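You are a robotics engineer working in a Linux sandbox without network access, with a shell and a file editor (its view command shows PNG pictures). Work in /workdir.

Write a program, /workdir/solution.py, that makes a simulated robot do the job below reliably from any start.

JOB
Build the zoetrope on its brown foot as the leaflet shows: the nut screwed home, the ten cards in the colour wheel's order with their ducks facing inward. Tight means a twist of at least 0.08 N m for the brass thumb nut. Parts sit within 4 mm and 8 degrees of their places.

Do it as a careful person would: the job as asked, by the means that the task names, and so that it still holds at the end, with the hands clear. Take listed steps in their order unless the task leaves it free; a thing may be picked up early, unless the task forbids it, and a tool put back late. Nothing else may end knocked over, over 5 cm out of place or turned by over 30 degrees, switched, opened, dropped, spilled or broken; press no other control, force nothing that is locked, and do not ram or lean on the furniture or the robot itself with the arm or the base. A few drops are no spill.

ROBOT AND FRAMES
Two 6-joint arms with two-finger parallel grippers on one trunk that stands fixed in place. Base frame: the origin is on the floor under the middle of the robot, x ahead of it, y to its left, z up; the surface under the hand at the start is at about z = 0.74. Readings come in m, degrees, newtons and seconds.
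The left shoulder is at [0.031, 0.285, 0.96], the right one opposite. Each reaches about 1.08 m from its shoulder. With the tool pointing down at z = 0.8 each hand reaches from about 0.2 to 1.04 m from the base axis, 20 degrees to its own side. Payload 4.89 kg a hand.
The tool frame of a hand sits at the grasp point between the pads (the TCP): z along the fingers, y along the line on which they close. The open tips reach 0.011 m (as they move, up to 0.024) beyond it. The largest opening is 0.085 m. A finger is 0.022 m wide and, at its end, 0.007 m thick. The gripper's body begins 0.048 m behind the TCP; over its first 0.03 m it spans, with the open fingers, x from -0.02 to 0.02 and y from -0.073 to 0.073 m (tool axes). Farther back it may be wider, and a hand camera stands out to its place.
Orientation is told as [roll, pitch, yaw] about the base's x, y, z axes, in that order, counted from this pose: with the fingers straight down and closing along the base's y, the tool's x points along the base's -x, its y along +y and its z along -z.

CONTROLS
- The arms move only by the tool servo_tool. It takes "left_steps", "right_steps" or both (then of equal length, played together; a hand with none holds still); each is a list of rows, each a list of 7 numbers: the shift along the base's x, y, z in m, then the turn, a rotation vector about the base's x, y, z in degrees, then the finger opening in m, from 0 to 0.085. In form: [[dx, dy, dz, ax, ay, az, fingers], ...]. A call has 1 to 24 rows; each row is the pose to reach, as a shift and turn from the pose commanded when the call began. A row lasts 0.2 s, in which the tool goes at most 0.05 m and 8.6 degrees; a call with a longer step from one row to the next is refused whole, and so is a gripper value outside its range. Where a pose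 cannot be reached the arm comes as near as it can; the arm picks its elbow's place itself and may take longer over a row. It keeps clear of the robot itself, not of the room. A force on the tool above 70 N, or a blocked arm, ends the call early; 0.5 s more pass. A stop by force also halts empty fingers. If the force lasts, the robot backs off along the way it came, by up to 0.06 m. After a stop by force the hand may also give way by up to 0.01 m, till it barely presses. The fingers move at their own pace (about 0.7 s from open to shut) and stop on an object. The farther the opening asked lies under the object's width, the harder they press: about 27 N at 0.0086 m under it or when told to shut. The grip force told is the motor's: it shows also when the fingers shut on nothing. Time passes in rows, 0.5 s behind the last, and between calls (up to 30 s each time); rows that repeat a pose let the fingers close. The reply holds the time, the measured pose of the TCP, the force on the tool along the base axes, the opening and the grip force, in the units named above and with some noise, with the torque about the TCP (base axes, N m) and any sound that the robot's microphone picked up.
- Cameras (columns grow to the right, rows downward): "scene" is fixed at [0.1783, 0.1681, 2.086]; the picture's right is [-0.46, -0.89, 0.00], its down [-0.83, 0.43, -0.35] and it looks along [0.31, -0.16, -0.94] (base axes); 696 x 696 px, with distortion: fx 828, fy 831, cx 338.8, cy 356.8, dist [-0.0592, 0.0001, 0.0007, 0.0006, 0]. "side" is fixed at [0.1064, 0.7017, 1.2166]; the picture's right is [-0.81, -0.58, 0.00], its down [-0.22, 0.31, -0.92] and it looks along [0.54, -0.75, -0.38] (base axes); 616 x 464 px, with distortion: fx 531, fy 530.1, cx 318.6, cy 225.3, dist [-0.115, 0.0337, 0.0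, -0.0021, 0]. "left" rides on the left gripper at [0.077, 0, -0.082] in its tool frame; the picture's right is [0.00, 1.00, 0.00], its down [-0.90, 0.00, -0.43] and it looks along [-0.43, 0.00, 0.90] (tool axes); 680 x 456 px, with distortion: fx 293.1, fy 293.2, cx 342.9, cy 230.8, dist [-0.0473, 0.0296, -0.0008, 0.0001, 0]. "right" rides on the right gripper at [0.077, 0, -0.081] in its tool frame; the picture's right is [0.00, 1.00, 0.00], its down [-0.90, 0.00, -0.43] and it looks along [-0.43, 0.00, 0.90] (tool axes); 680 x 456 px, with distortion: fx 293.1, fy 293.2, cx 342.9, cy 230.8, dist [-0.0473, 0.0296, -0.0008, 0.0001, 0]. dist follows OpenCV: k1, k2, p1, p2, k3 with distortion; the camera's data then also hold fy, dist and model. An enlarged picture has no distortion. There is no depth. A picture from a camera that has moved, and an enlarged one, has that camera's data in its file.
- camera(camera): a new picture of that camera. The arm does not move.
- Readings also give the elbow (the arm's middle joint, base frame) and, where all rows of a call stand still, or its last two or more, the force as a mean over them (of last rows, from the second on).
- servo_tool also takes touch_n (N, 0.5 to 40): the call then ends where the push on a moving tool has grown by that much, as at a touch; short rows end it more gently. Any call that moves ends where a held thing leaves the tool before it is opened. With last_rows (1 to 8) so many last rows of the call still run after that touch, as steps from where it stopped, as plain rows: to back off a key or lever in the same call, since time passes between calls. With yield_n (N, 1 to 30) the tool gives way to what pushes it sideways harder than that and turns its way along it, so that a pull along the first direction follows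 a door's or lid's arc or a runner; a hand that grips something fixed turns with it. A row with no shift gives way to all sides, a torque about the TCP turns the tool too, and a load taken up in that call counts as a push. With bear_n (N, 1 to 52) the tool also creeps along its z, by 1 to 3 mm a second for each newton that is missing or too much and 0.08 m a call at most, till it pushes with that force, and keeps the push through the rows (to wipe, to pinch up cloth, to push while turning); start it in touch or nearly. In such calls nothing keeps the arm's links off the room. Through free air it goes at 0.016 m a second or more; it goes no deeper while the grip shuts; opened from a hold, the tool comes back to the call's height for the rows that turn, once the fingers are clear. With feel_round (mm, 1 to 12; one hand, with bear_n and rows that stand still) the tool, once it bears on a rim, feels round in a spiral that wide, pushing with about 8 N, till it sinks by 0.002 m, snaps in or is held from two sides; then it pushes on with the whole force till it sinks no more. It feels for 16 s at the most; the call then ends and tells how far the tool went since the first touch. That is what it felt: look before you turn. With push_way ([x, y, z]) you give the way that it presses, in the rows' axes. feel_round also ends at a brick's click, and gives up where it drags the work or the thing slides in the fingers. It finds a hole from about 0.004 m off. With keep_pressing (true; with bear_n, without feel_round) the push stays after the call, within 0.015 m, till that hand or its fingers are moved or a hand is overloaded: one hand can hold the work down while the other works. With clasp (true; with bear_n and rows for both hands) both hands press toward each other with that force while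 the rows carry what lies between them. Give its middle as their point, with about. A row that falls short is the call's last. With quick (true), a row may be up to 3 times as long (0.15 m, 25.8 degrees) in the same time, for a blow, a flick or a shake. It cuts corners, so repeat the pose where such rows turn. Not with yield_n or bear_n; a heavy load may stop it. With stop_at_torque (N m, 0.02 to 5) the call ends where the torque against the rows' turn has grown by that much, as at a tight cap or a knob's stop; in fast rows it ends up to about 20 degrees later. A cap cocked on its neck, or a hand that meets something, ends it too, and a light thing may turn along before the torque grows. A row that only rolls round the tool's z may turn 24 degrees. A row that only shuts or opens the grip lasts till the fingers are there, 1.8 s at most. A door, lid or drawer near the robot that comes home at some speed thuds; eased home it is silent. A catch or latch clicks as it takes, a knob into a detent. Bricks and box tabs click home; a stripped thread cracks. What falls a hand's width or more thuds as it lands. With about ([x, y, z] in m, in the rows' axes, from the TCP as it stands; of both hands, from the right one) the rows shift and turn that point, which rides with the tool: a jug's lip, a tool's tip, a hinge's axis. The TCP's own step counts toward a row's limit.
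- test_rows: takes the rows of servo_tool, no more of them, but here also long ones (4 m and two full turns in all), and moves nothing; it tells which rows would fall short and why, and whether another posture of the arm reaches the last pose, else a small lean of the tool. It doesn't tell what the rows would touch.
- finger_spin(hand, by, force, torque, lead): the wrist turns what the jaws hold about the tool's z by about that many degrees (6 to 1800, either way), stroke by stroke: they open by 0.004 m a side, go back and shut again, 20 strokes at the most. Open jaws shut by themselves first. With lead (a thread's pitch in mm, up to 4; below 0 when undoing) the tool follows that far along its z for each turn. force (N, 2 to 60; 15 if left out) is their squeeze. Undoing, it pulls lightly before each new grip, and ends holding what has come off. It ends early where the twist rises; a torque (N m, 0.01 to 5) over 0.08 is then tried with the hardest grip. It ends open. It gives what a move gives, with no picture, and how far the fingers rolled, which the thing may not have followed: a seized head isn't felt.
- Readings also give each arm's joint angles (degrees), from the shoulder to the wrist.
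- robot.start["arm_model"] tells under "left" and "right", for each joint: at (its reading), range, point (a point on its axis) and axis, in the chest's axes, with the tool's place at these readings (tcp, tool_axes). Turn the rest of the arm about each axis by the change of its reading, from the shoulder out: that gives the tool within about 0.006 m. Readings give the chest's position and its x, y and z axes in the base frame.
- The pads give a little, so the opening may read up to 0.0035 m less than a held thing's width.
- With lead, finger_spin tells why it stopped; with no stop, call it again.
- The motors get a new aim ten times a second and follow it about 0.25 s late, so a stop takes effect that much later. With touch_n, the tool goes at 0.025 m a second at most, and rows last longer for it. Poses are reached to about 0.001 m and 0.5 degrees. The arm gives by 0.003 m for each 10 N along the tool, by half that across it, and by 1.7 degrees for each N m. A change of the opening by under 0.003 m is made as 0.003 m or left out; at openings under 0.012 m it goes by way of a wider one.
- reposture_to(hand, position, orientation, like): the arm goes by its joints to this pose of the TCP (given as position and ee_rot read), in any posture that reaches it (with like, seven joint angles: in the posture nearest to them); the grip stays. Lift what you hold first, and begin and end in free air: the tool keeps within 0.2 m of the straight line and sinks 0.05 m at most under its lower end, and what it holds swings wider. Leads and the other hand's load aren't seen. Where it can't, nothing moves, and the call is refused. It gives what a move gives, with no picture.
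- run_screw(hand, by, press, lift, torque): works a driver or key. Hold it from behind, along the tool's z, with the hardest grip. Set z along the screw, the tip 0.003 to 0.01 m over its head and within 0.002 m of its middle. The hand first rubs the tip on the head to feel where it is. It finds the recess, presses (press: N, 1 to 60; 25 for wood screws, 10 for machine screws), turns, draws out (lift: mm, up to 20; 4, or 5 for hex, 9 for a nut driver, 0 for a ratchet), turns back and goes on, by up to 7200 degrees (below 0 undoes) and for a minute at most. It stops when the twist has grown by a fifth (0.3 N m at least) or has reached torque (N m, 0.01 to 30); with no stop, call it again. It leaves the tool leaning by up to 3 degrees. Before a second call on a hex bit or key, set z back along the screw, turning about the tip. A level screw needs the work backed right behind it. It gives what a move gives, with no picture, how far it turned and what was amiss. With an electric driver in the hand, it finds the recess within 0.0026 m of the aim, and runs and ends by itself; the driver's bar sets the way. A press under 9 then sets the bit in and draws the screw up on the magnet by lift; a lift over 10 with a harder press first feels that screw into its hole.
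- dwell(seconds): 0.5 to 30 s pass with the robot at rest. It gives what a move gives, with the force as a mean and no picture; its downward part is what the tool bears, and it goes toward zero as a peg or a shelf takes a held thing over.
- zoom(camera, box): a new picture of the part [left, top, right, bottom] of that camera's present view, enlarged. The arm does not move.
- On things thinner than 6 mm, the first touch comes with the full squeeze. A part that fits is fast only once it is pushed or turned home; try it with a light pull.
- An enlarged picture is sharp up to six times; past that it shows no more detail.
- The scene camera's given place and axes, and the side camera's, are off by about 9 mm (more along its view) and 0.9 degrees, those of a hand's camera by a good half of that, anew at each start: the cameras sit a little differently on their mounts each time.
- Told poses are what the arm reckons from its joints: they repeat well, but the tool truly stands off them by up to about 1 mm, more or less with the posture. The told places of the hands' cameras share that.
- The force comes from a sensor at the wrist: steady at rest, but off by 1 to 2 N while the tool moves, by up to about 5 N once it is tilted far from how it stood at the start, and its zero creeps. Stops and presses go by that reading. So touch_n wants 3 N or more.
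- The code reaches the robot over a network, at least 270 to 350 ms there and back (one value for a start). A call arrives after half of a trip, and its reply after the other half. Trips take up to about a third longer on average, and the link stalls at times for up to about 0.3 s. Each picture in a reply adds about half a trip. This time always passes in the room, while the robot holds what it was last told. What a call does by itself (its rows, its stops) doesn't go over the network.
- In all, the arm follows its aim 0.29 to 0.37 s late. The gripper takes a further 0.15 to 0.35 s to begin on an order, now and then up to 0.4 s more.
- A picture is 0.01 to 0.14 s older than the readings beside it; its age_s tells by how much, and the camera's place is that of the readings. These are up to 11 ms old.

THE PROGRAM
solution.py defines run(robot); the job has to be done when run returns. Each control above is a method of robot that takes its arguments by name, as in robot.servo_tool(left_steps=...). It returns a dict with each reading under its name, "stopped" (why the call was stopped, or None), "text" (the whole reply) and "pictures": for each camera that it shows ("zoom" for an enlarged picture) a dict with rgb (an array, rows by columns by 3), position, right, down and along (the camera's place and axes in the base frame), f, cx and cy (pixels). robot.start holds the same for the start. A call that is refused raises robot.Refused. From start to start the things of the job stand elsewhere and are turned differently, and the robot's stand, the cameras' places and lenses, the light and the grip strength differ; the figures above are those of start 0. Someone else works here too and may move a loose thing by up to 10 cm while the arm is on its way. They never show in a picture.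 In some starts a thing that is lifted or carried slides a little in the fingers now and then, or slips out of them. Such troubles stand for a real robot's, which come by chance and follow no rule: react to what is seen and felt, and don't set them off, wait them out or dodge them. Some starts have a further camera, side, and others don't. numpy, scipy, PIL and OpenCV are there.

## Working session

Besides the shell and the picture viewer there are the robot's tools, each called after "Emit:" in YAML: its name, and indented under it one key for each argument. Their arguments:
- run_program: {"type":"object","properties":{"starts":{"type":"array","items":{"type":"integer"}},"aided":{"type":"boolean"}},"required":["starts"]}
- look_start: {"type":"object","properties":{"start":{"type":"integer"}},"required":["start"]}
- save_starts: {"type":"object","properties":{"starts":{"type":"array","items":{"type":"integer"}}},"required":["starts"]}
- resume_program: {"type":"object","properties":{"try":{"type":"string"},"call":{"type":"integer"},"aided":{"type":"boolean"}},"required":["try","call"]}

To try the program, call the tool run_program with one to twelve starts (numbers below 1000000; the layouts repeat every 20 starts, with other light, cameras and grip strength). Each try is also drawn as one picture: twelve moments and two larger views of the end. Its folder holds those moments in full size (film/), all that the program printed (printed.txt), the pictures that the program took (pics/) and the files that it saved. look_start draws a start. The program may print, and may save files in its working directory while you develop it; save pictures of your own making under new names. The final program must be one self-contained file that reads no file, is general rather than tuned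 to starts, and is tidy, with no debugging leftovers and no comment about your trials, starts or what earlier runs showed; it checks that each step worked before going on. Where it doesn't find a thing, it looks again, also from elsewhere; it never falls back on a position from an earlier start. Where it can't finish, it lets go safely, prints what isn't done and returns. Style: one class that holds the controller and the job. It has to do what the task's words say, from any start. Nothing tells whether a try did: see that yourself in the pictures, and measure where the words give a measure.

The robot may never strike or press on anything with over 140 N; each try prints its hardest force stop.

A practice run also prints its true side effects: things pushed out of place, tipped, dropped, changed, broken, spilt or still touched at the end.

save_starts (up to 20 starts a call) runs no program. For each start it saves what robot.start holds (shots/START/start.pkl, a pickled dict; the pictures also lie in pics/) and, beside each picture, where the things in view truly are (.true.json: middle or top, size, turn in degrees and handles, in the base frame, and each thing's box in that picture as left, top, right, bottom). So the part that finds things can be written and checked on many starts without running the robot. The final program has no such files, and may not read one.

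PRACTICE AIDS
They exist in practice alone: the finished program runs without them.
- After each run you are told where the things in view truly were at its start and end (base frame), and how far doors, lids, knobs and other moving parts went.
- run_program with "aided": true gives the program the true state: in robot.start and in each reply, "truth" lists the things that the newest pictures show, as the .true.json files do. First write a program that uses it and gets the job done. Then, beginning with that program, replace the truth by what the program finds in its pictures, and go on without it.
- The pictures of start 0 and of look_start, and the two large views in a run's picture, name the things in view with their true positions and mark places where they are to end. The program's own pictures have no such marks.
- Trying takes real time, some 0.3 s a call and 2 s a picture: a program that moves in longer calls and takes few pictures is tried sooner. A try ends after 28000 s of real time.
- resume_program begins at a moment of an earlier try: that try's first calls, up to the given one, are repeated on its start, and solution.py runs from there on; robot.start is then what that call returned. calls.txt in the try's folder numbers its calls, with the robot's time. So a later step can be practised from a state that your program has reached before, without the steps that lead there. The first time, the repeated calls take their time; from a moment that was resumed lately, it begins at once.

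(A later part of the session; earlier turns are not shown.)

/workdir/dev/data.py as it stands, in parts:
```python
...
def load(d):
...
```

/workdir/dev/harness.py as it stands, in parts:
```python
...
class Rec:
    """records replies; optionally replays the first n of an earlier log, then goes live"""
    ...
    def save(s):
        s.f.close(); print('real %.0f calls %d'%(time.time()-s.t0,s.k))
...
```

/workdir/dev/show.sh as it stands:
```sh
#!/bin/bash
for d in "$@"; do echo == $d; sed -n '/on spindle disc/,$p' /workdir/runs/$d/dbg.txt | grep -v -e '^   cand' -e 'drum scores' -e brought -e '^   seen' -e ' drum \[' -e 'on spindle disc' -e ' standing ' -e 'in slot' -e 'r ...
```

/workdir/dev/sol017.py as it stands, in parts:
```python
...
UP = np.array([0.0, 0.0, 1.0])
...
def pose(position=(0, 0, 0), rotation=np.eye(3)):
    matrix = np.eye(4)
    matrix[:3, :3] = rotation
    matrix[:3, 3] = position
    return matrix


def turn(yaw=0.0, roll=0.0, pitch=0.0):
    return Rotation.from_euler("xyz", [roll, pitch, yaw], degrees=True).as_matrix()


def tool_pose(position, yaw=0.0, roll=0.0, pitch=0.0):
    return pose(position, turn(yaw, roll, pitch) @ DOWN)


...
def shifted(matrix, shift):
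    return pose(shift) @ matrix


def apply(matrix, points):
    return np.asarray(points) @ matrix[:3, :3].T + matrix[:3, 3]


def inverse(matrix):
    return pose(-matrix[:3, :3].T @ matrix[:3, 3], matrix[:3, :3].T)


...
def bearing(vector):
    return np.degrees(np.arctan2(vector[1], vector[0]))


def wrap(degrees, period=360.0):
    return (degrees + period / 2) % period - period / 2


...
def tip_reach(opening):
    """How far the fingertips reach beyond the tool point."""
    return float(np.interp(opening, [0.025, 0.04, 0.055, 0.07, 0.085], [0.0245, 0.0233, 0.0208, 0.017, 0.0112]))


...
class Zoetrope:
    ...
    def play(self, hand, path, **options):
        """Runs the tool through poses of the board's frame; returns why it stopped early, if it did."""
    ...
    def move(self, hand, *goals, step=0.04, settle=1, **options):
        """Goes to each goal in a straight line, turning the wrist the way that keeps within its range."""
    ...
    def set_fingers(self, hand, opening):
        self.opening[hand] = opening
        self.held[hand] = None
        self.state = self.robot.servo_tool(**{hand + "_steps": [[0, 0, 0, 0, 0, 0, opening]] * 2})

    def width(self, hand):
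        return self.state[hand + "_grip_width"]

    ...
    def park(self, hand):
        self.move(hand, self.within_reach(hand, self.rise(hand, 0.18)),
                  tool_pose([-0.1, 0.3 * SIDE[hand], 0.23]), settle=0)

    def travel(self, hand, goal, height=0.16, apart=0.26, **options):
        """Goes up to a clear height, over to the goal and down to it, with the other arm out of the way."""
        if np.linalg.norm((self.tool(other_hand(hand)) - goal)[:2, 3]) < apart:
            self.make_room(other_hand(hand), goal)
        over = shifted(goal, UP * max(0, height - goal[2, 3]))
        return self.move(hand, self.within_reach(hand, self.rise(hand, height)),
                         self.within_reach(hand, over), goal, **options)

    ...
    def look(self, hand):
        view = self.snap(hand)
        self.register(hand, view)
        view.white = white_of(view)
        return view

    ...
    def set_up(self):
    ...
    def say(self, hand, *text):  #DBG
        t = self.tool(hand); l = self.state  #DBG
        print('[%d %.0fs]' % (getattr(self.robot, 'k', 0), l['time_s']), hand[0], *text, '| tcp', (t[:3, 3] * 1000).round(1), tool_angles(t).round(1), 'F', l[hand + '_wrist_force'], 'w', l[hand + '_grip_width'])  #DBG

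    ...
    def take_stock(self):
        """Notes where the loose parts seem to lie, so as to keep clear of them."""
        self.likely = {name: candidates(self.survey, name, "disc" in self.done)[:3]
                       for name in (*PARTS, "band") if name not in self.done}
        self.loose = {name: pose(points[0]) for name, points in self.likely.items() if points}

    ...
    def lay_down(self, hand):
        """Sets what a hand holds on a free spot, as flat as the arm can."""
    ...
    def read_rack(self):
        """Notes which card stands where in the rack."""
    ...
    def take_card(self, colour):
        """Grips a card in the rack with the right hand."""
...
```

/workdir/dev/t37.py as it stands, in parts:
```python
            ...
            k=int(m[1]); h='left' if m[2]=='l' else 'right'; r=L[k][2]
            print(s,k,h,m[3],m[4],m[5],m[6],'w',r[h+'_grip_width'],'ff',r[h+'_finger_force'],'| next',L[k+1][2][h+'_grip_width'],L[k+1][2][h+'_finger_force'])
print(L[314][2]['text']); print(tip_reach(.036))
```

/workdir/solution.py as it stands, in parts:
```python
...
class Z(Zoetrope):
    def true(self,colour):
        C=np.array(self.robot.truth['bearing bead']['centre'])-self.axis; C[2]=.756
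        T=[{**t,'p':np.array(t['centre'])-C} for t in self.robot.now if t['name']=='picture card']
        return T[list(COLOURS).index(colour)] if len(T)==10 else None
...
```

```bash
cd /workdir/dev; cat src/a_parts.py; cat harness.py; cat build.sh
```

```text
# ---------------------------------------------------------------- the parts in pictures

PIVOT = pose([0, 0, 0.004])  # a card leans about this point of it
SLOT = pose([SLOT_RADIUS, 0, SLOT_FLOOR], turn(90)) @ PIVOT


def white_of(view):
    """The colour that a grey as bright as the mat would have in this view."""
    pixels = project(view, plane_points(np.zeros(3), MAT, 0.005))
    colours = sample(view.rgb, pixels, 0.0)[in_sight(view, pixels)]
    colours = colours[blueness(colours) > 0.08]
    return (np.median(colours, 0) + 8) / MAT_COLOUR if len(colours) > 30 else np.full(3, 150.0)


def tones(view, rgb):
    """Brightness, redness and blueness on a log scale, free of the exposure and the colour cast."""
    level = np.log((rgb + 8) / view.white)
    return level[..., 1], *(np.clip(level[..., k] - level[..., 1], -1.1, 1.1) for k in (0, 2))


def ramp(value, zero, one):
    return np.clip((value - zero) / (one - zero), 0, 1)


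def likeness(view, rgb, name):
    """How well colours suit a part, from 0 to 1."""
    light, red, blue = tones(view, rgb)
    if name == "bead":
        return ramp(light, 0.1, 0.3) * ramp(np.hypot(red, blue), 0.22, 0.12)
    if name == "washer":
        return (0.6 + 0.4 * ramp(light, -0.1, -0.3)) * ramp(np.hypot(red, blue), 0.22, 0.12)
    if name == "nut":
        return ramp(blue, -0.65, -0.85) * ramp(red, 0.55, 0.45)
    if name == "band":
        return ramp(red, 0.45, 0.75) * ramp(blue, -0.4, -0.25)
    return ramp(light, -0.05, 0.2) * ramp(red - blue, -0.15, -0.02)


def ring_mean(image, inner, outer, step):
    reach = int(outer / step) + 1
    distance = np.hypot(*np.mgrid[-reach:reach + 1, -reach:reach + 1]) * step
    kernel = ((distance >= inner) & (distance <= outer)).astype(np.float32)
    return cv2.filter2D(image.astype(np.float32), -1, kernel / kernel.sum())


def darkness(rgb, size):
    """How much darker than its surroundings each pixel of a thin feature is."""
    green = np.log(rgb[..., 1] + 8)
    return cv2.morphologyEx(green, cv2.MORPH_BLACKHAT, np.ones((size, size), np.uint8))


def score_map(view, name, points, step):
    """How much each point of a level raster looks like the middle of the part's top."""
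    pixels = project(view, points)
    seen = in_sight(view, pixels)
    rgb = sample(view.rgb, pixels, 0.0)
    like = likeness(view, rgb, name) * seen
    if name == "band":
        score = 1.5 * (ring_mean(like, 0.070, 0.078, step) - ring_mean(like, 0, 0.05, step))
        return score, ring_mean(seen, 0.07, 0.078, step) > 0.6
    if name == "disc":
        slots = ramp(darkness(rgb, 5), 0.05, 0.3) * seen
        score = 2 * (ring_mean(slots, 0.062, 0.071, step) - ring_mean(slots, 0.02, 0.048, step))
        return score * ring_mean(like, 0, 0.052, step), ring_mean(seen, 0.06, 0.07, step) > 0.7
    part = PARTS[name]
    score = ring_mean(like, part.hole + 0.001, part.radius - 0.001, step)
    score -= ring_mean(like, part.radius + 0.004, part.radius + 0.008, step)
    score -= (0.2 if name == "washer" else 0.6) * ring_mean(like, 0, part.hole - 0.001, step)
    if name == "washer":
        score *= 1 - 0.6 * (np.linalg.norm((points - WHEEL)[..., :2], axis=-1) < 0.02)
    return score, ring_mean(seen, 0, part.radius, step) > 0.95


def terrain(points, with_disc):
    """The height of what a loose thing would lie on at each of these places."""
    flat = points[..., :2]
    floor = np.where((np.abs(flat) < MAT + 0.002).all(-1), 0.0, -BOARD_THICKNESS)
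    floor[((flat > RACK_CORNERS[0]) & (flat < RACK_CORNERS[1])).all(-1)] = RACK_TOP
    floor[np.linalg.norm(flat - FOOT_PLACE[:2], axis=-1) < FOOT_RADIUS] = DRUM + SLOT_FLOOR if with_disc else FOOT_TOP
    return floor


def candidates(views, name, with_disc, middle=(0, 0), half=(0.3, 0.5)):
    """The likeliest places for a part, best first."""
    step = 0.002 if name in ("band", "disc") else 0.001
    top = {"band": BAND_HEIGHT / 2, "disc": RIM}.get(name) or PARTS[name].height
    points = plane_points(np.array([*middle[:2], top]), half, step)
    floors = terrain(points, with_disc)
    score = np.zeros(floors.shape, np.float32)
    for floor in np.unique(floors):
        maps = [score_map(view, name, points + floor * UP, step) for view in views]
        total = sum(np.clip(score, 0, None) ** 2 * seen for score, seen in maps)
        score[floors == floor] = np.sqrt(total / np.maximum(sum(seen for _, seen in maps), 1))[floors == floor]
    peaks = np.argwhere((score == cv2.dilate(score, np.ones((25, 25), np.uint8))) & (score > 0.15))
    peaks = sorted(peaks.tolist(), key=lambda peak: -score[peak[0], peak[1]])
    print('   cand', name, [((points[i, j][:2] * 1000).round().tolist(), floors[i, j], round(float(score[i, j]), 2)) for i, j in peaks[:3]])  #DBG
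    return [points[i, j] + (floors[i, j] - top) * UP for i, j in peaks]


def edge_finder(measure=None, least=0.06):
    """Finds the step in each profile: any change of colour, or a fall of the measure from inside to outside."""
    def finder(profile, offsets, scale):
        inside, outside = profile(offsets - 1), profile(offsets + 1)
        if measure is None:
            step = np.linalg.norm(np.log((inside + 30) / (outside + 30)), axis=-1)
        else:
            step = measure(inside) - measure(outside)
        step = np.nan_to_num(step)
        rows = np.arange(len(step))
        best = (step * np.exp(-0.5 * np.linspace(-1, 1, step.shape[1]) ** 2)).argmax(1)
        weight = np.clip(step - 0.6 * step[rows, best, None], 0, None) + 1e-9
        weight *= np.abs(offsets - offsets[rows, best, None]) < 2.5
        good = (step[rows, best] > least) & (best > 0) & (best < step.shape[1] - 1)
        return (weight * offsets).sum(1) / weight.sum(1), good
    return finder


def brightness(rgb):
    return np.log(rgb.mean(-1) + 30)


def redness(rgb):
    return np.log((rgb[..., 0] + 20) / (rgb[..., 1] + 20))


def reversed_outline(outline):
    return outline * [1, 1, 1, -1, -1, -1]


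def wall_faces_camera(view, placement, outline):
    camera = apply(inverse(placement), view.pose[:3, 3])
    return ((camera - outline[:, :3])[:, :2] * outline[:, :2]).sum(1) > 0


def ring_outline(name):
    part = PARTS[name]

    def outline(view, placement):
        lower, upper = (circle(part.radius, height) for height in part.wall)
        return np.vstack([upper, circle(part.hole, part.height, 36), lower[wall_faces_camera(view, placement, lower)]])
    return outline


def band_outline(view, placement):
    """The edges between the band's red and what lies behind it."""
    outer, inner = circle(BAND_OUTER, 0, 180), reversed_outline(circle(BAND_INNER, 0, 180))
    outer[:, 2] = np.where(wall_faces_camera(view, placement, outer), 0, BAND_HEIGHT)
    inner[:, 2] = np.where(wall_faces_camera(view, placement, inner), BAND_HEIGHT, 0)
    return np.vstack([outer, inner])


def decagon(apothem, height, half=0.015, step=0.004):
    """The middle stretch of each of ten sides, the first of which faces along x."""
    side = segment((apothem, -half, height), (apothem, half, height), step)
    return np.vstack([np.hstack([side[:, :3] @ turn(36 * k).T, side[:, 3:] @ turn(36 * k).T]) for k in range(10)])


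def disc_outline():
    """The edges of the rim's bright top, of the slots below it and of the hub's hole."""
    falling = [decagon(0.075, RIM), decagon(0.0633, RIM), decagon(0.0646, RIM - 0.002)]
    rising = [decagon(0.056, RIM), decagon(0.0687, RIM), decagon(0.0674, RIM - 0.002),
              circle(PARTS["disc"].hole, PARTS["disc"].height, 36)]
    return np.vstack(falling + [reversed_outline(edge) for edge in rising])


def leanings(degrees):
    """No lean, and a lean by each of these angles toward eight sides."""
    return [np.eye(3)] + [Rotation.from_rotvec(angle * heading(way), degrees=True).as_matrix()
                          for angle in degrees for way in range(0, 360, 45)]


def raster(*ranges):
    """The motions for every combination of shifts along x, y, z (m) and turns about them (degrees)."""
    six = np.stack(np.meshgrid(*ranges, indexing="ij"), -1).reshape(-1, 6).astype(float)
    motions = np.tile(np.eye(4), (len(six), 1, 1))
    motions[:, :3, 3], motions[:, :3, :3] = six[:, :3], Rotation.from_rotvec(six[:, 3:], degrees=True).as_matrix()
    return motions


def spread(half, step):
    return np.arange(-round(half / step), round(half / step) + 1) * step


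def placed(places, points):
    """The points as they lie for each of many poses."""
    return points @ places[:, :3, :3].transpose(0, 2, 1) + places[:, None, :3, 3]


def edge_scores(view, outline, guesses, width, normal=UP, plain=False):
    """For each guess, how much of its outline, which lies across this normal, runs along a change of colour.

    With plain, only those points count that have one and the same colour on their inner side.
    """
    scale = view.f / ((guesses[len(guesses) // 2, :3, 3] - view.pose[:3, 3]) @ view.pose[:3, 2])
    level = cv2.GaussianBlur(np.log(view.rgb + 30), (0, 0), max(0.7, 0.4 * width * scale))
    outward = width * np.cross(outline[:, 3:], normal)
    scores = []
    for batch in np.array_split(guesses, len(guesses) // 2000 + 1):
        pixels = [project(view, placed(batch, outline[:, :3] + side)) for side in (-outward, outward)]
        inside, outside = (sample(level, side) for side in pixels)
        score = np.tanh(np.linalg.norm(inside - outside, axis=-1) / 0.25) * in_sight(view, pixels[0])
        if plain:
            score *= np.exp(-np.square((inside - np.median(inside, 1, keepdims=True)) / 0.25).sum(-1))
        scores.append(np.nan_to_num(score).mean(1))
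    return np.concatenate(scores)


def best_guess(view, outline, guesses, *how):
    return guesses[edge_scores(view, outline, guesses, *how).argmax()]


def fit_ring(view, name, guess, slack, motions):
    outline = ring_outline(name)
    start = best_guess(view, outline(view, guess)[::2], guess @ motions, 0.0007)
    return fit_outline([view], outline, guess, slack, (0.002, 0.001, 0.0007), edge_finder(), start)


def card_outline():
    """The edges round the coloured part of a card's face: its foot, its sides and the white oval's rim."""
    x, y, angles = CARD_WIDTH / 2, CARD_THICKNESS / 2, np.radians(np.arange(190, 351, 8))
    oval = np.c_[0.0165 * np.cos(angles), np.full(len(angles), y), 0.0418 + 0.0225 * np.sin(angles)]
    along = np.gradient(oval, axis=0)
    return np.vstack([segment((-x, y, 0.003), (-x, y, CARD_HEIGHT), 0.002), segment((x, y, CARD_HEIGHT), (x, y, 0.003), 0.002),
                      segment((x - 0.003, y, 0), (0.003 - x, y, 0), 0.001),
                      np.hstack([oval, along / np.linalg.norm(along, axis=1, keepdims=True)])])


def fit_card(view, guess, motions, slack):
    outline = card_outline()
    start = best_guess(view, outline, guess @ motions, 0.0008, FACING, True)
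    return fit_outline([view], outline[outline[:, 2] < 0.04], guess, slack, (0.0015, 0.001, 0.0006),
                       edge_finder(least=0.03), start)


def fit_card_edge(view, guess):
    """Corrects the plane of a card that the camera sees edge on against the mat."""
    x, y = -CARD_WIDTH / 2, CARD_THICKNESS / 2 + 0.0002
    outline = np.vstack([segment((x, y, 0.03), (x, y, 0.004), 0.001), segment((x, -y, 0.004), (x, -y, 0.03), 0.001)])
    return fit_outline([view], outline, guess, [1e-5, 0.001, 1e-5, 0.01, 0.01, 0.01], (0.002, 0.001, 0.0008),
                       edge_finder(lambda rgb: -blueness(rgb), 0.03))


def card_colour(view, place, heights):
    """Redness and blueness of a card's face at these heights on it, or None if they are not in sight."""
    points = [[x, CARD_THICKNESS / 2, z] for x in np.linspace(-0.014, 0.014, 9) for z in heights]
    pixels = project(view, apply(place, points))[None]
    colours = sample(view.rgb, pixels)[in_sight(view, pixels)]
    return np.array(tones(view, np.median(colours, 0))[1:]) if len(colours) > 5 else None


def colour_miss(tone, colour, palest):
    """How far redness and blueness lie from a card's colour, which the light may have paled or deepened."""
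    known = np.array(COLOURS[colour][0])
    share = np.clip(tone @ known / (known @ known + 1e-6), palest, 2.5)
    return np.linalg.norm(tone - share[..., None] * known, axis=-1)


def cards_in_drum(view, axis):
    """The outward lean of each card that a view down the axis shows in the drum, by its bearing.

    A card tells by its edges, and by hiding the outer half of the rim.
    """
    x, y, leans = CARD_WIDTH / 2, CARD_THICKNESS / 2, spread(7, 0.5)
    top = np.vstack([segment((-x, side, CARD_HEIGHT), (x, side, CARD_HEIGHT), 0.003) for side in (-y, y)])
    sides = np.vstack([segment((side, y, 0.02), (side, y, CARD_HEIGHT), 0.004) for side in (-x, x)])
    drums = pose(axis + DRUM * UP) @ raster(0, 0, 0, 0, 0, range(360))
    places = (drums[:, None] @ SLOT @ raster(spread(0.001, 0.001), 0, 0, leans, 0, 0) @ inverse(PIVOT)).reshape(-1, 4, 4)
    scores = (edge_scores(view, top, places, 0.0007) * edge_scores(view, sides, places, 0.001, FACING)).reshape(360, -1)
    first = np.square(scores.max(1)).reshape(10, 36).sum(0).argmax()
    rims = (placed(drums, segment((x, -0.015, RIM), (x, 0.015, RIM), 0.001)[:, :3]) for x in (0.0595, 0.072))
    inner, outer = (np.log(sample(view.rgb, project(view, rim), 0.0) + 30) for rim in rims)
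    signs = scores.max(1) + 2 * np.minimum(np.linalg.norm(inner - outer, axis=-1).mean(1), 0.2)
    print('   drum scores', signs[first::36].round(2))  #DBG
    return {way: leans[scores[way].argmax() % len(leans)] for way in range(first, 360, 36) if signs[way] > 0.78}


def name_colours(samples, kind):
    """Gives each of ten samples its own colour's name; also returns the worst mismatch."""
    known = np.array([values[kind] for values in COLOURS.values()])
    cost = np.linalg.norm(np.array(samples)[:, None] - known, axis=-1)
    rows, columns = linear_sum_assignment(cost ** 2)
    return [list(COLOURS)[k] for k in columns], cost[rows, columns].max()


def fit_band(views, guess, slack):
    return fit_outline(views, band_outline, guess, slack, (0.016, 0.008, 0.004, 0.002, 0.001),
                       edge_finder(redness, 0.12))


def disc_on_axis(view, axis):
    """The level pose on the axis at which the disc's outline fits into the mat's blue."""
    places = pose(axis + DRUM * UP) @ raster(0, 0, np.arange(0, 0.05, 0.002), 0, 0, 0)
    rings = (project(view, placed(places, circle(radius, RIM)[:, :3])) for radius in (0.074, 0.080))
    inner, outer = (blueness(sample(view.rgb, ring, 0.0)).mean(1) for ring in rings)
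    return places[(outer - inner).argmax()]


def fit_disc(view, guess, slack):
    """The disc's pose: first roughly by the dark slots, then exactly by the edges."""
    scale = view.f / ((guess[:3, 3] - view.pose[:3, 3]) @ view.pose[:3, 2])
    dark = cv2.GaussianBlur(ramp(darkness(view.rgb, int(0.008 * scale) | 1), 0.05, 0.5), (0, 0), 0.0008 * scale)
    slots = decagon(SLOT_RADIUS, RIM - 0.002, 0.018, 0.006)[:, :3]
    dividers = SLOT_RADIUS / np.cos(np.radians(18)) * heading(np.arange(18, 360, 36)) + RIM * UP

    def ranked(places):
        slot, divider = (sample(dark, project(view, placed(places, marks)), 0.0).mean(1) for marks in (slots, dividers))
        return places[np.argsort(0.3 * divider - slot)]

    shifts = spread(slack[0], 0.002)
    level = raster(shifts, shifts, 0, 0, 0, range(-18, 18, 4))
    starts = [ranked(guess @ pose(rotation=lean) @ level)[:3] for lean in leanings([10] if slack[3] > 4 else [])]
    fits = []
    for place in ranked(np.concatenate(starts))[:8]:
        for size in (1.0, 1.0, 1.0, 0.5, 0.5):
            steps = np.minimum(slack, size * np.array([0.001, 0.001, 0.002, 1.5, 1.5, 1.5]))
            place = ranked(place @ raster(*np.outer(steps, [0, -1, 1])))[0]
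        turned = guess @ pose(rotation=turn(bearing((inverse(guess) @ place)[:3, 0])))
        fits.append(fit_outline([view], disc_outline(), turned, slack, (0.0015, 0.001, 0.0006, 0.0006),
                                edge_finder(brightness, 0.02), place))
        if fits[-1][2] > 0.6:
            break
    return best_of(fits)
import pickle, time, os, glob, json, numpy as np, cv2
def read_log(path):
    out=[]
    with open(path,'rb') as f:
        while True:
            try: e=pickle.load(f)
            except EOFError: return out
            if isinstance(e,list): return e
            out.append(e)
class Rec:
    """records replies; optionally replays the first n of an earlier log, then goes live"""
    def __init__(s,robot=None,replay=None,n=None,out='log.pkl'):
        s.r=robot; s.f=open(out,'wb') if robot is not None else None; s.k=0; s.t0=time.time()
        s.old=read_log(replay) if replay else None
        s.n=n if n is not None else (len(s.old)-1 if s.old else 0)
        s.start=s.unpack(s.old[0][2]) if s.old else robot.start
        s.put(s.old[0] if s.old else ('start',{},s.pack(s.start))); s.truth={}; s.note(s.start)
        s.Refused=robot.Refused if robot is not None else type('Refused',(Exception,),{})
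    def put(s,e):
        if s.f: pickle.dump(e,s.f); s.f.flush()
    def note(s,r):
        s.now=r.get('truth') or []
        for t in s.now: s.truth[t['name']]=t
        if s.f and s.k>s.n and any(w in r.get('text','') for w in('sound','heard','thud','crack','click')): print('SOUND',s.k,r['text'][-160:].replace('\n','|'))
    def pack(s,r):
        r=dict(r); r['pictures']={k:{**P,'rgb':cv2.imencode('.png',np.ascontiguousarray(P['rgb']),[cv2.IMWRITE_PNG_COMPRESSION,1])[1]} for k,P in (r.get('pictures') or {}).items()}; return r
    @staticmethod
    def unpack(r):
        r=dict(r); r['pictures']={k:{**P,'rgb':cv2.imdecode(P['rgb'],1)} for k,P in r['pictures'].items()}; return r
    def __getattr__(s,name):
        if name.startswith('__'): raise AttributeError(name)
        def f(**k):
            s.k+=1
            if s.old and s.k<=s.n:
                e=s.old[s.k]
                if e[0]!=name: raise EOFError(f'replay diverged at {s.k}: {e[0]} recorded, {name} asked')
                s.put(e); r=s.unpack(e[2])
            elif s.r is None: raise EOFError('end of log')
            else:
                r=getattr(s.r,name)(**k); s.put((name,k,s.pack(r)))
            s.note(r); return r
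        return f
    def save(s):
        s.f.close(); print('real %.0f calls %d'%(time.time()-s.t0,s.k))
class Dropper:
    """lets go of the held thing after so many further rows, as a slip would"""
    def __init__(s,robot): s.r=robot; s.start=robot.start; s.Refused=robot.Refused; s.left=None; s.w={}
    def __getattr__(s,name): return getattr(s.r,name)
    def servo_tool(s,**k):
        h='left' if 'left_steps' in k else 'right'; rows=k[h+'_steps']
        if s.left is not None and s.hand==h and rows[0][6]<s.w[h]:
            if s.left<len(rows):
                n=s.left; s.left=None; rows=rows+[rows[-1]]*3; grip=rows[0][6]
                rows=rows[:n]+[r[:6]+[max(.013,s.w[h]+.008)] for r in rows[n:n+3]]
                s.r.servo_tool(**{h+'_steps':rows[:24]}); r=dict(s.r.servo_tool(**{h+'_steps':[[0]*6+[grip]]*5})); r['stopped']='INJECTED drop'; s.w[h]=r[h+'_grip_width']; return r
            s.left-=len(rows)
        r=s.r.servo_tool(**k); s.w[h]=r[h+'_grip_width']; return r
#!/bin/bash
cd /workdir/dev; cat src/*.py > sol.py
```

```bash
cd /workdir/dev; ./show.sh 018_start520 018_start523 018_start526 018_start531
```

```text
== 018_start520
[167 364s] r STOP INJECTED drop [-60.4 -83.9 144.4] F [0.3, 0.3, 0.3] w 0.0
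FOUND 187 white err 0.1 share 0.66 [-116. -85. 18.] 96.0 90
FOUND 202 white err 0.5 share 0.66 [-116. -85. 18.] 96.0 90
 way round: front -2.68 up 0.21
plan card 72 ('right', ([ 1., -5., -20.]), 'cost 4.01 clear 11.1 spare 414')
[206 444s] r gripped card [-149.9 -83. 39.5] F [0.7, 0.5, -0.1] w 0.0025
[206 444s] r lift [ 0. 0. 22.] [-149.9 -83. 39.5] F [0.7, 0.5, -0.1] w 0.0025
plan card 600 ('right', ([-45., 45., 0.]), 'cost 9.82 clear 24.4 spare 320')
[210 457s] r STOP touch [-152.6 181.7 45.8] F [0.3, 0.9, 0.2] w 0.0025
[210 457s] r laid down [-120. 180. 0.] [-152.6 181.7 45.8] F [0.3, 0.9, 0.2] w 0.0025
FOUND 228 white err 1.9 share 0.88 [-126. 182. 1.] 61.0 90
 way round: front 3.25 up 9.06
plan width 44 ('left', ([-29., 1., -0.]), 'cost 0.10 clear 28.6 spare 358')
[231 507s] l STOP touch [-111.1 172.1 21.3] F [-0.2, 0.1, 1.1] w 0.0465
[232 509s] l gripped width [-111.1 171.5 23.6] F [-0.4, -0.3, 5.4] w 0.0333
FOUND 249 white err 2.1 share 0.80 [-126. 182. 1.] 61.0 90
FOUND 264 white err 1.8 share 0.96 [-126. 182. 1.] 61.0 90
 way round: front 7.39 up 18.72
plan width 50 ('left', ([-29., 0., -0.]), 'cost 2.02 clear 29.0 spare 365')
[267 582s] l STOP touch [-118.5 177.1 20.5] F [0.4, 0.2, -0.3] w 0.0465
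[268 584s] l gripped width [-118.3 177. 23.7] F [-0.8, -0.1, 8.2] w 0.0336
FOUND 285 white err 2.1 share 0.84 [-126. 182. 1.] 61.0 90
 way round: front 3.55 up -8.97
plan length 50 ('left', ([61., -0., -1.]), 'cost 3.14 clear 28.9 spare 377')
[289 630s] l STOP touch [-125.6 182.4 12. ] F [1.1, -0.1, 1.5] w 0.0804
[290 632s] l gripped length [-125.8 182.3 15.2] F [-1.2, 1.0, 10.4] w 0.072
[290 632s] l lift [ 0. 0. 22.] [-125.8 182.3 15.2] F [-1.2, 1.0, 10.4] w 0.072
plan length 600 ('left', ([-15., 0., 0.]), 'cost -0.51 clear 31.1 spare 368')
SOUND 292 0.0, 0.0], [0.0, 1.0, 0.0], [0.0, 0.0, 1.0]]|heard: thud| the held thing left the tool 
[292 639s] l STOP the held thing left the tool [-119.4 179.6 130.5] F [0.8, 0.6, -0.5] w 0.0672
[292 639s] l laid down [-120. 180. 0.] [-119.4 179.6 130.5] F [0.8, 0.6, -0.5] w 0.0672
FOUND 309 white err 1.9 share 0.91 [-115. 192. 1.] -17.0 90
 way round: front 3.88 up -9.93
plan width 48 ('left', ([73., -1., -0.]), 'cost 0.28 clear 28.9 spare 369')
[314 686s] l gripped width [-121.7 174.8 23.5] F [-1.8, 0.1, 9.5] w 0.0336
FOUND 331 white err 2.1 share 0.89 [-113. 192. 1.] -17.0 90
 way round: front 4.11 up 8.76
plan width 46 ('left', ([-107., 1., 0.]), 'cost 0.28 clear 28.7 spare 368')
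[336 731s] l gripped width [-116.4 183.1 23.1] F [-6.7, 2.6, 13.1] w 0.0339
[336 731s] l lift [ 0. 0. 22.] [-116.4 183.1 23.1] F [-6.7, 2.6, 13.1] w 0.0339
[337 733s] l STOP the held thing left the tool [-115.1 183.4 36.4] F [0.7, 0.1, 0.1] w 0.0311
FOUND 352 white err 2.0 share 0.87 [-110. 191. 1.] -17.0 90
 way round: front 3.27 up 7.42
plan width 46 ('left', ([74., -1., -0.]), 'cost 2.28 clear 28.7 spare 367')
[357 775s] l gripped width [-113.9 182.2 23.5] F [-3.9, 2.1, 12.1] w 0.0339
[357 775s] l lift [ 0. 0. 22.] [-113.9 182.2 23.5] F [-3.9, 2.1, 12.1] w 0.0339
[358 776s] l STOP the held thing left the tool [-114. 182. 34.9] F [0.4, 0.0, -0.5] w 0.0311
FOUND 373 white err 2.1 share 0.85 [-109. 190. 1.] -16.0 90
 way round: front 3.20 up 5.51
plan width 46 ('left', ([-106., 1., 0.]), 'cost 2.31 clear 28.6 spare 364')
[376 814s] l STOP touch [-114.4 173.4 21.4] F [0.6, 0.0, 1.4] w 0.0465
[377 815s] l gripped width [-114.9 173.4 23.6] F [-2.0, 1.2, 5.4] w 0.0336
FOUND 394 white err 2.0 share 0.84 [-108. 190. 1.] -16.0 90
 way round: front 3.81 up 4.95
plan width 46 ('left', ([74., -1., -0.]), 'cost 4.31 clear 28.6 spare 365')
[398 858s] l STOP touch [-111.4 180.7 21.4] F [0.6, -0.1, 2.1] w 0.0465
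[399 860s] l gripped width [-111.6 180.7 23.7] F [-2.8, 0.4, 6.2] w 0.0336
FOUND 416 white err 2.0 share 0.86 [-107. 190. 1.] -16.0 90
 way round: front 3.44 up -6.06
plan width 46 ('left', ([-105., 1., 0.]), 'cost 4.30 clear 28.7 spare 362')
[421 904s] l gripped width [-110.3 180.9 23.3] F [-5.4, 1.0, 13.1] w 0.0339
[421 904s] l lift [ 0. 0. 22.] [-110.3 180.9 23.3] F [-5.4, 1.0, 13.1] w 0.0339
[422 906s] l STOP the held thing left the tool [-109.9 180.4 33.1] F [-0.3, 1.3, 0.3] w 0.0412
Stopped: the white card fell and could not be taken up again
plan width 600 ('left', ([-15., 0., 0.]), 'cost -0.41 clear 30.4 spare 358')
[425 916s] l STOP touch [-110.7 177.4 25. ] F [0.2, -0.1, 1.3] w 0.0325
[425 916s] l laid down [-120. 180. 0.] [-110.7 177.4 25. ] F [0.2, -0.1, 1.3] w 0.0325
Not done: washer, nut, tightening, yellow card, green card, blue card, pink card, brown card, white card, band
real 1254 calls 429
== 018_start523
[119 259s] r STOP INJECTED drop [-60. -83.1 144.2] F [0.4, 0.2, 0.0] w 0.0
FOUND 139 green err 1.4 share 0.57 [ -60. -116. 16.] 180.0 66
FOUND 154 green err 1.4 share 0.61 [ -60. -116. 16.] 180.0 66
 way round: front 7.49 up -19.26
plan drag 1080 ('right', ([ 0., 20., 0.]), 'cost 5.57 clear 13.0 spare 250')
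[157 337s] r STOP touch [ -67.3 -143.9 43. ] F [0.6, 1.2, 2.3] w 0.003
[157 337s] r drag [ 9. -51. 0.] [ -67.3 -143.9 43. ] F [0.6, 1.2, 2.3] w 0.003
[159 343s] r STOP the held thing left the tool [ -59.5 -202. 60.5] F [-0.2, 0.6, 0.0] w 0.003
FOUND 174 green err 0.8 share 0.58 [ -51. -154. 17.] -180.0 90
FOUND 189 green err 1.7 share 0.67 [ -51. -154. 17.] -180.0 90
 way round: front 8.07 up -27.81
plan drag 1080 ('right', ([0., 0., 0.]), 'cost 5.48 clear 14.6 spare 226')
[192 413s] r STOP touch [ -59.5 -179.6 42.3] F [0.4, 0.5, 0.8] w 0.0
[192 413s] r drag [ -4. -22. 0.] [ -59.5 -179.6 42.3] F [0.4, 0.5, 0.8] w 0.0
[194 418s] r STOP the held thing left the tool [ -63.2 -201.7 70. ] F [0.5, 0.2, -0.3] w 0.0042
FOUND 209 green err 1.1 share 0.58 [ -55. -170. 17.] -179.0 90
FOUND 224 green err 1.3 share 0.73 [ -55. -170. 17.] -179.0 90
 way round: front 8.08 up -31.30
plan drag 1080 ('right', ([ 0., -20., 0.]), 'cost 5.48 clear 17.3 spare 201')
[227 490s] r STOP touch [ -62.1 -187.9 43.7] F [1.2, 0.1, 0.6] w 0.0046
[227 490s] r drag [-21. 8. 0.] [ -62.1 -187.9 43.7] F [1.2, 0.1, 0.6] w 0.0046
FOUND 244 green err 1.1 share 0.66 [ -73. -169. 17.] 180.0 90
FOUND 259 green err 1.1 share 0.81 [ -73. -169. 17.] 180.0 90
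 way round: front 8.08 up 38.79
plan drag 1080 ('right', ([ 0., 0., 20.]), 'cost 5.43 clear 12.4 spare 156')
[262 564s] r STOP touch [ -71.5 -194.9 44.8] F [1.7, 0.6, -0.4] w 0.0
[262 564s] r drag [ 4. -22. 0.] [ -71.5 -194.9 44.8] F [1.7, 0.6, -0.4] w 0.0
FOUND 279 green err 1.6 share 0.60 [ -71. -184. 17.] 180.0 90
FOUND 294 green err 1.4 share 0.71 [ -71. -184. 17.] 180.0 90
 way round: front 8.07 up -37.24
plan length 18 ('right', ([-0., 1., -1.]), 'cost 5.16 clear 12.7 spare 240')
[297 638s] r STOP touch [ -66.7 -183.9 29.6] F [0.2, 0.3, 0.6] w 0.0806
[298 640s] r gripped length [ -65.9 -183.8 34.1] F [-1.3, -0.4, 10.1] w 0.0699
[298 640s] r lift [ 0. 0. 22.] [ -65.9 -183.8 34.1] F [-1.3, -0.4, 10.1] w 0.0699
[299 642s] r STOP the held thing left the tool [ -66.6 -183.7 45.3] F [0.3, 0.3, -0.5] w 0.0684
FOUND 314 green err 1.1 share 0.61 [ -71. -185. 17.] 180.0 90
FOUND 329 green err 1.2 share 0.76 [ -71. -185. 17.] 180.0 90
 way round: front 8.07 up 37.18
plan drag 1080 ('right', ([ 31., -19., -5.]), 'cost 5.48 clear 14.1 spare 275')
[333 715s] r STOP touch [ -70.5 -191.5 44.8] F [0.1, -0.5, 0.2] w 0.0042
[333 715s] r drag [-11. 19. 0.] [ -70.5 -191.5 44.8] F [0.1, -0.5, 0.2] w 0.0042
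Traceback (most recent call last):
 File "solution.py", line 41, in run
 try: z.run()
 ~~~~~^^
 File "/workdir/dev/sol017.py", line 1811, in run
 stage()
 ~~~~~^^
 File "solution.py", line 34, in build
 self.recover_card(colour)
 ~~~~~~~~~~~~~~~~~^^^^^^^^
 File "/workdir/dev/sol017.py", line 1704, in recover_card
 if self.held[hand] is None or not self.holds(hand, plan.name):
 ~~~~~~~~~~^^^^^^^^^^^^^^^^^
 File "/workdir/dev/sol017.py", line 1203, in holds
 least = max(thickness_of(name) - 0.0045, squeeze_for(name) + 0.0012)
 ~~~~~~~~~~~~^^^^^^
 File "/workdir/dev/sol017.py", line 724, in thickness_of
 return flat.get(name) or 2 * PARTS[name].radius
 ~~~~~^^^^^^
KeyError: 'drag'
real 1069 calls 335
== 018_start526
[116 254s] r STOP INJECTED drop [ -69.6 -132.3 171.9] F [-0.3, -0.1, 0.3] w 0.0
FOUND 136 orange err 1.6 share 0.66 [ -93. -133. 17.] -145.0 90
FOUND 151 orange err 1.5 share 0.77 [ -93. -133. 17.] -145.0 90
 way round: front -7.22 up 3.94
plan length 36 ('right', ([35., 0., 0.]), 'cost 5.72 clear 3.8 spare 304')
[155 336s] r STOP touch [ -89.8 -130.9 28.9] F [-1.4, 1.0, 2.4] w 0.0803
[156 338s] r gripped length [ -88.9 -132.1 31.3] F [0.3, -2.2, 6.2] w 0.0719
[156 338s] r lift [14. -5. 22.] [ -88.9 -132.1 31.3] F [0.3, -2.2, 6.2] w 0.0719
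[157 340s] r STOP touch [ -87. -132. 32.9] F [-0.8, 0.4, 1.9] w 0.0684
FOUND 172 orange err 1.5 share 0.64 [ -92. -133. 17.] -142.0 90
FOUND 187 orange err 1.6 share 0.77 [ -92. -133. 17.] -142.0 90
 way round: front -7.17 up -4.70
plan drag 1080 ('right', ([ 2., 14., 14.]), 'cost 5.57 clear 12.1 spare 245')
[190 414s] r STOP touch [ -70. -145. 45.1] F [-0.5, 0.4, 0.9] w 0.0049
[190 414s] r drag [ -4. -22. 0.] [ -70. -145. 45.1] F [-0.5, 0.4, 0.9] w 0.0049
Traceback (most recent call last):
 File "solution.py", line 41, in run
 try: z.run()
 ~~~~~^^
 File "/workdir/dev/sol017.py", line 1811, in run
 stage()
 ~~~~~^^
 File "solution.py", line 34, in build
 self.recover_card(colour)
 ~~~~~~~~~~~~~~~~~^^^^^^^^
 File "/workdir/dev/sol017.py", line 1704, in recover_card
 if self.held[hand] is None or not self.holds(hand, plan.name):
 ~~~~~~~~~~^^^^^^^^^^^^^^^^^
 File "/workdir/dev/sol017.py", line 1203, in holds
 least = max(thickness_of(name) - 0.0045, squeeze_for(name) + 0.0012)
 ~~~~~~~~~~~~^^^^^^
 File "/workdir/dev/sol017.py", line 724, in thickness_of
 return flat.get(name) or 2 * PARTS[name].radius
 ~~~~~^^^^^^
KeyError: 'drag'
real 807 calls 192
== 018_start531
[81 167s] l measure disc [-117. 186.6 -0.2] tilt 0.1 share 0.86 [0.86] [-95.5 186.3 160.2] F [-0.2, -0.1, 0.0] w 0.0848
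plan disc 24 ('left', ([-9., 0., 0.]), 'cost -0.55 clear 50.7 spare 273')
[84 171s] l measure disc [-108. 195.2 2.2] tilt 10.8 share 0.08 [0.08] [-116.3 186.5 101.3] F [-0.8, 0.2, 0.3] w 0.0443
[88 175s] l measure disc [-42.4 184.2 -0.1] tilt 0.1 share 0.84 [0.08 0.84] [-96.6 185.7 160. ] F [-0.6, -0.1, 0.2] w 0.0853
plan disc 24 ('left', ([-8., 0., -0.]), 'cost -0.55 clear 50.7 spare 203')
[91 180s] l measure disc [-42.4 184.2 -0. ] tilt 0.1 share 0.88 [0.88] [-42.6 184.8 100.8] F [-0.9, -0.3, 0.1] w 0.0441
[93 186s] l gripped disc [-43.1 183.7 41.9] F [-1.1, 0.1, 0.8] w 0.026
[96 191s] l held disc [-0.4 -0.2 -0.2 -0.1 0. 3.4] share 0.80 [-60.4 -0.5 162.8] F [-0.9, 0.5, -0.7] w 0.026
[103 208s] l lowered 40.5 [-60.7 0.9 82.6] F [-0.4, -0.3, 0.1] w 0.026
[108 214s] l spindle [-60.31 0.03 101. ] share 0.50 [ 11.9 -42.1 142.9] F [-0.7, 0.0, 0.1] w 0.0853
[175 350s] r STOP INJECTED drop [ -76.9 -146.4 172.5] F [0.8, 0.4, 0.8] w 0.0
FOUND 195 pink err 1.4 share 0.74 [ -61. -175. 17.] -99.0 90
FOUND 210 pink err 1.5 share 0.81 [ -61. -175. 17.] -99.0 90
 way round: front 8.04 up 30.99
plan width 46 ('left', ([-9., 0., -0.]), 'cost 1.29 clear 17.7 spare 41')
[214 431s] l STOP touch [ -78.7 -172.2 37.1] F [-0.4, -0.1, 0.5] w 0.0464
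[215 433s] l gripped width [ -78.5 -172.6 40.4] F [-0.6, 0.6, 5.8] w 0.0332
FOUND 233 pink err 1.5 share 0.73 [ -61. -178. 17.] -100.0 90
FOUND 248 pink err 1.5 share 0.80 [ -61. -178. 17.] -100.0 90
 way round: front 7.25 up -28.86
plan width 46 ('left', ([-10., 0., -0.]), 'cost 3.31 clear 20.0 spare 39')
[252 512s] l STOP touch [ -78.8 -175.3 37.3] F [-0.1, 0.1, 0.8] w 0.0456
[253 514s] l gripped width [ -78.7 -175.4 40.5] F [-0.8, 0.7, 5.9] w 0.0336
FOUND 271 pink err 1.7 share 0.76 [ -62. -180. 17.] -100.0 90
FOUND 286 pink err 1.7 share 0.81 [ -62. -180. 17.] -100.0 90
 way round: front 7.25 up -31.61
plan width 46 ('left', ([-10., 0., -0.]), 'cost 5.36 clear 20.5 spare 38')
[292 597s] l gripped width [ -78.6 -177.6 38. ] F [-0.3, -0.9, 6.9] w 0.0359
[292 597s] l lift [-15. 0. 22.] [ -78.6 -177.6 38. ] F [-0.3, -0.9, 6.9] w 0.0359
[294 600s] r STOP the held thing left the tool [ -99.7 -478. 230.1] F [1.5, 0.3, -0.2] w 0.0848
FOUND 310 pink err 493.6 share 0.36 [ -77. -184. 17.] -98.0 90
FOUND 325 pink err 567.6 share 0.41 [ -77. -184. 17.] -98.0 90
FOUND 340 pink err 489.5 share 0.73 [ -77. -184. 17.] -98.0 90
FOUND 355 pink err 555.2 share 0.33 [ -77. -184. 17.] -98.0 90
FOUND 370 pink err 509.0 share 0.58 [ -77. -184. 17.] -98.0 90
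FOUND 385 pink err 553.8 share 0.34 [ -77. -184. 17.] -98.0 90
Stopped: the pink card fell and was not found
plan width 600 ('left', ([-15., 0., 0.]), 'cost -0.51 clear 29.3 spare 293')
[388 776s] l laid down [-120. 180. 0.] [-137. 184.2 18.5] F [-0.4, 0.0, 0.7] w 0.0853
Not done: washer, nut, tightening, yellow card, teal card, blue card, purple card, pink card, brown card, white card, band
real 1104 calls 392
```

```bash
cd /workdir/dev; ls ../runs | tail -12; ls ../runs/018_start520; cat ed.py; python - <<'E'
import json,glob
f=sorted(glob.glob('/workdir/shots/0/pics/*scene.true.json'))[0]
d=json.load(open(f))
for t in (d if isinstance(d,list) else d.get('things',d)): 
    print({k:v for k,v in t.items() if k!='box'})
E
```

```text
016_start500
016_start503
016_start506
016_start511
017_start520
017_start523
017_start526
017_start531
018_start520
018_start523
018_start526
018_start531
calls.txt
dbg.txt
film
film.png
found.pkl
log.pkl
pics
printed.txt
solution.py
def sub(p,old,new,count=1):
    p='/workdir/dev/src/'+p; s=open(p).read(); assert old in s,(p,old); open(p,'w').write(s.replace(old,new,count))
def cut(p,a,b,new):
    p='/workdir/dev/src/'+p; s=open(p).read(); i=s.index(a); j=s.index(b,i); open(p,'w').write(s[:i]+new+s[j:])
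{'name': 'bearing bead', 'centre': [0.73, -0.04, 0.763], 'size': [0.022, 0.022, 0.014], 'yaw': -109.0, 'tilt': 0, 'foot_top_z': [0.756, 0.77]}
{'name': 'drum disc', 'centre': [0.524, 0.173, 0.776], 'size': [0.158, 0.158, 0.04], 'yaw': 31.0, 'tilt': 0, 'foot_top_z': [0.756, 0.796]}
{'name': 'picture card', 'centre': [0.73, -0.19, 0.796], 'size': [0.036, 0.002, 0.072], 'yaw': -90.0, 'tilt': 0, 'foot_top_z': [0.76, 0.832]}
{'name': 'picture card', 'centre': [0.58, -0.31, 0.796], 'size': [0.036, 0.002, 0.072], 'yaw': -90.0, 'tilt': 0, 'foot_top_z': [0.76, 0.832]}
{'name': 'picture card', 'centre': [0.73, -0.31, 0.796], 'size': [0.036, 0.002, 0.072], 'yaw': -90.0, 'tilt': 0, 'foot_top_z': [0.76, 0.832]}
{'name': 'picture card', 'centre': [0.58, -0.19, 0.796], 'size': [0.036, 0.002, 0.072], 'yaw': -90.0, 'tilt': 0, 'foot_top_z': [0.76, 0.832]}
{'name': 'picture card', 'centre': [0.655, -0.28, 0.796], 'size': [0.036, 0.002, 0.072], 'yaw': -90.0, 'tilt': 0, 'foot_top_z': [0.76, 0.832]}
{'name': 'picture card', 'centre': [0.655, -0.16, 0.796], 'size': [0.036, 0.002, 0.072], 'yaw': -90.0, 'tilt': 0, 'foot_top_z': [0.76, 0.832]}
{'name': 'picture card', 'centre': [0.73, -0.25, 0.796], 'size': [0.036, 0.002, 0.072], 'yaw': -90.0, 'tilt': 0, 'foot_top_z': [0.76, 0.832]}
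{'name': 'picture card', 'centre': [0.58, -0.25, 0.796], 'size': [0.036, 0.002, 0.072], 'yaw': -90.0, 'tilt': 0, 'foot_top_z': [0.76, 0.832]}
{'name': 'picture card', 'centre': [0.655, -0.22, 0.796], 'size': [0.036, 0.002, 0.072], 'yaw': -90.0, 'tilt': 0, 'foot_top_z': [0.76, 0.832]}
{'name': 'picture card', 'centre': [0.655, -0.34, 0.796], 'size': [0.036, 0.002, 0.072], 'yaw': -90.0, 'tilt': 0, 'foot_top_z': [0.76, 0.832]}
{'name': 'drum band', 'centre': [0.791, 0.331, 0.768], 'size': [0.15, 0.15, 0.024], 'yaw': -8.0, 'tilt': 0, 'foot_top_z': [0.756, 0.78]}
{'name': 'thick washer', 'centre': [0.786, -0.201, 0.76], 'size': [0.026, 0.026, 0.008], 'yaw': -75.0, 'tilt': 0, 'foot_top_z': [0.756, 0.764]}
{'name': 'brass thumb nut', 'centre': [0.824, -0.012, 0.763], 'size': [0.026, 0.026, 0.014], 'yaw': -144.0, 'tilt': 0, 'foot_top_z': [0.756, 0.77]}
{'name': 'zoetrope foot', 'centre': [0.62, -0.015, 0.807], 'size': [0.11, 0.11, 0.101], 'yaw': -90.0, 'tilt': 0, 'foot_top_z': [0.756, 0.857]}
```

View /workdir/start0/pics/000_side.png

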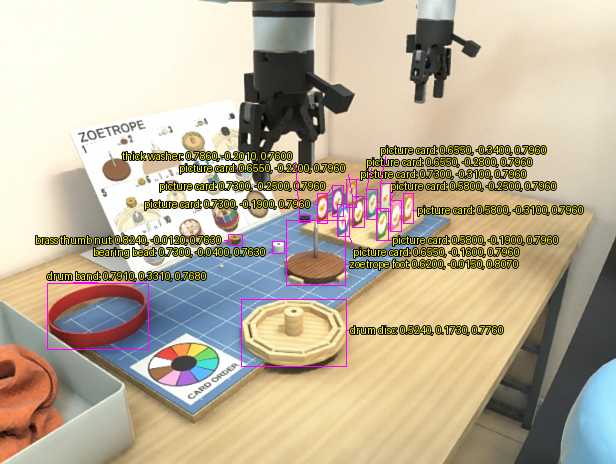

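```bash
cd /workdir/dev; cp ../solution.py wrap018.py; cat > ../solution.py <<'E'
import sys, traceback, pickle, copy
sys.path.insert(0,'/workdir/dev')
from sol017 import *
from harness import Rec, Dropper
np.set_printoptions(precision=4,suppress=True,linewidth=200,legacy='1.25')
class Z(Zoetrope):
    def true(self,colour,hand):
        self.look(hand); self.robot.camera(camera='scene')
        T=[t for t in self.robot.now if t['name']=='picture card']
        B=inverse(self.board[hand])
        T=[(apply(B,t['centre']),t) for t in T]; p,t=max(T,key=lambda e:e[0][1])
        yaw=t['yaw']+bearing(B[:3,0]); print('   TRUE',(p*1000).round(1),round(yaw),t['tilt'],flush=True)
        return pose(p,turn(yaw,-90 if t['tilt']>80 else t['tilt']))
    def drag(self,hand,m,shift,spin,opening,bear,step,pre,off=0):
        yaw=wrap(bearing(m[:3,0]),180)   # fingers close along the card's length
        self.opening[hand]=opening
        tool=tool_pose(apply(m,[0,0,off])*[1,1,0]+(m[2,3]+0.001+tip_reach(opening))*UP,yaw)
        self.travel(hand,shifted(tool,0.015*UP),0.1,settle=2)
        self.move(hand,shifted(tool,-0.01*UP),step=0.005,touch_n=4); self.say(hand,'touch')
        if pre: self.play(hand,[self.tool(hand)]*3,bear_n=bear); self.say(hand,'pre')
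        here=self.tool(hand); self.move(hand,pose(here[:3,3]+shift,turn(spin)@here[:3,:3]),step=step,bear_n=bear); self.say(hand,'dragged')
        self.move(hand,shifted(self.tool(hand),0.1*UP),step=0.02)
        n=self.true('red',hand); print('DRAG',dict(opening=opening,bear=bear,step=step,pre=pre,off=off),'asked',(np.array(shift)*1000).round(),spin,'got',((n-m)[:3,3]*1000).round(1),round(wrap(bearing(n[:3,0])-bearing(m[:3,0]))))
        return n
    def pinch(self,hand,m,share,lean,squeeze,depth,tag):
        yaw=wrap(bearing(m[:3,0])+90,180); self.opening[hand]=0.046
        tips=apply(m,[0,0,share])*[1,1,0]+depth*UP+0.011*abs(np.sin(np.radians(lean)))*UP
        tool=tool_pose(tips,yaw,0,lean)@pose(-tip_reach(0.046)*UP)
        self.travel(hand,shifted(tool,0.025*UP),0.1,settle=2)
        self.move(hand,tool,step=0.005,touch_n=4); self.say(hand,'down')
        self.set_fingers(hand,squeeze); self.say(hand,'shut',self.state[hand+'_finger_force'])
        t=self.tool(hand); st=self.move(hand,shifted(t,0.03*UP),step=0.008)
        for k in range(2):
            st=st or self.move(hand,shifted(t,[0,0.05,0.035]),shifted(t,[0,0,0.03]),step=0.02,settle=5)
        self.say(hand,'PINCH',tag,dict(share=share,lean=lean,squeeze=squeeze,depth=depth),'LOST' if st else 'HELD' if self.width(hand)>squeeze+0.001 else 'EMPTY',self.state[hand+'_finger_force'])
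        if not st: self.move(hand,shifted(t,0.001*UP),step=0.005,touch_n=4)
        self.set_fingers(hand,0.05); self.move(hand,shifted(self.tool(hand),0.1*UP),step=0.02)
        return self.true('red',hand)
    def build(self):
        self.set_up(); self.read_rack(); self.take_stock()
        self.take_card('red'); self.move('right',shifted(self.tool('right'),0.1*UP)); self.lay_down('right'); self.park('right')
        h='left'; m=self.true('red',h); home=m[:3,3].copy()
        for k,(o,b,s,pre,spin) in enumerate([(0.004,4,0.005,0,0),(0.004,4,0.005,1,0),(0.03,4,0.005,1,0),(0.03,8,0.005,1,0),(0.03,4,0.012,1,0),(0.03,4,0.005,1,45),(0.03,8,0.01,1,-45),(0.03,2,0.005,1,30)]):
            m=self.drag(h,m,np.array([0,0.04*(-1)**k,0]) if k<4 else np.array([0.03*(-1)**k,0,0]),spin,o,b,s,pre)
        for lean,sq,depth in ((0,0.0325,-0.001),(0,0.034,-0.001),(0,0.0325,0.001),(15,0.0325,-0.001),(30,0.0325,-0.001),(15,0.034,0.0005),(0,0.029,-0.001)):
            m=self.pinch(h,m,0,lean,sq,depth,'flat')
        for sq in (0.0325,0.0325):
            for _ in range(2):
                spin=wrap(90-bearing(m[:3,0]),180); m=self.drag(h,m,np.array([-0.158-m[0,3],home[1]-m[1,3],0]),spin,0.03,5,0.008,1)
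                if abs(m[0,3]+0.158)<0.003: break
            m=self.pinch(h,m,0.025*np.sign(-m[0,2]),0,sq,-0.008,'edge')
        m=self.pinch(h,m,0.025*np.sign(-m[0,2]),0,0.0,-0.008,'edge full')
def run(robot):
    keep=sys.stdout; sys.stdout=open('dbg.txt','w',buffering=1); msg='ok'
    r=Rec(robot); z=Z(r)
    try: z.run()
    except Exception as e: traceback.print_exc(file=sys.stdout); msg=repr(e)
    r.save(); sys.stdout=keep; print(msg)
E
```

```text
(no output)
```

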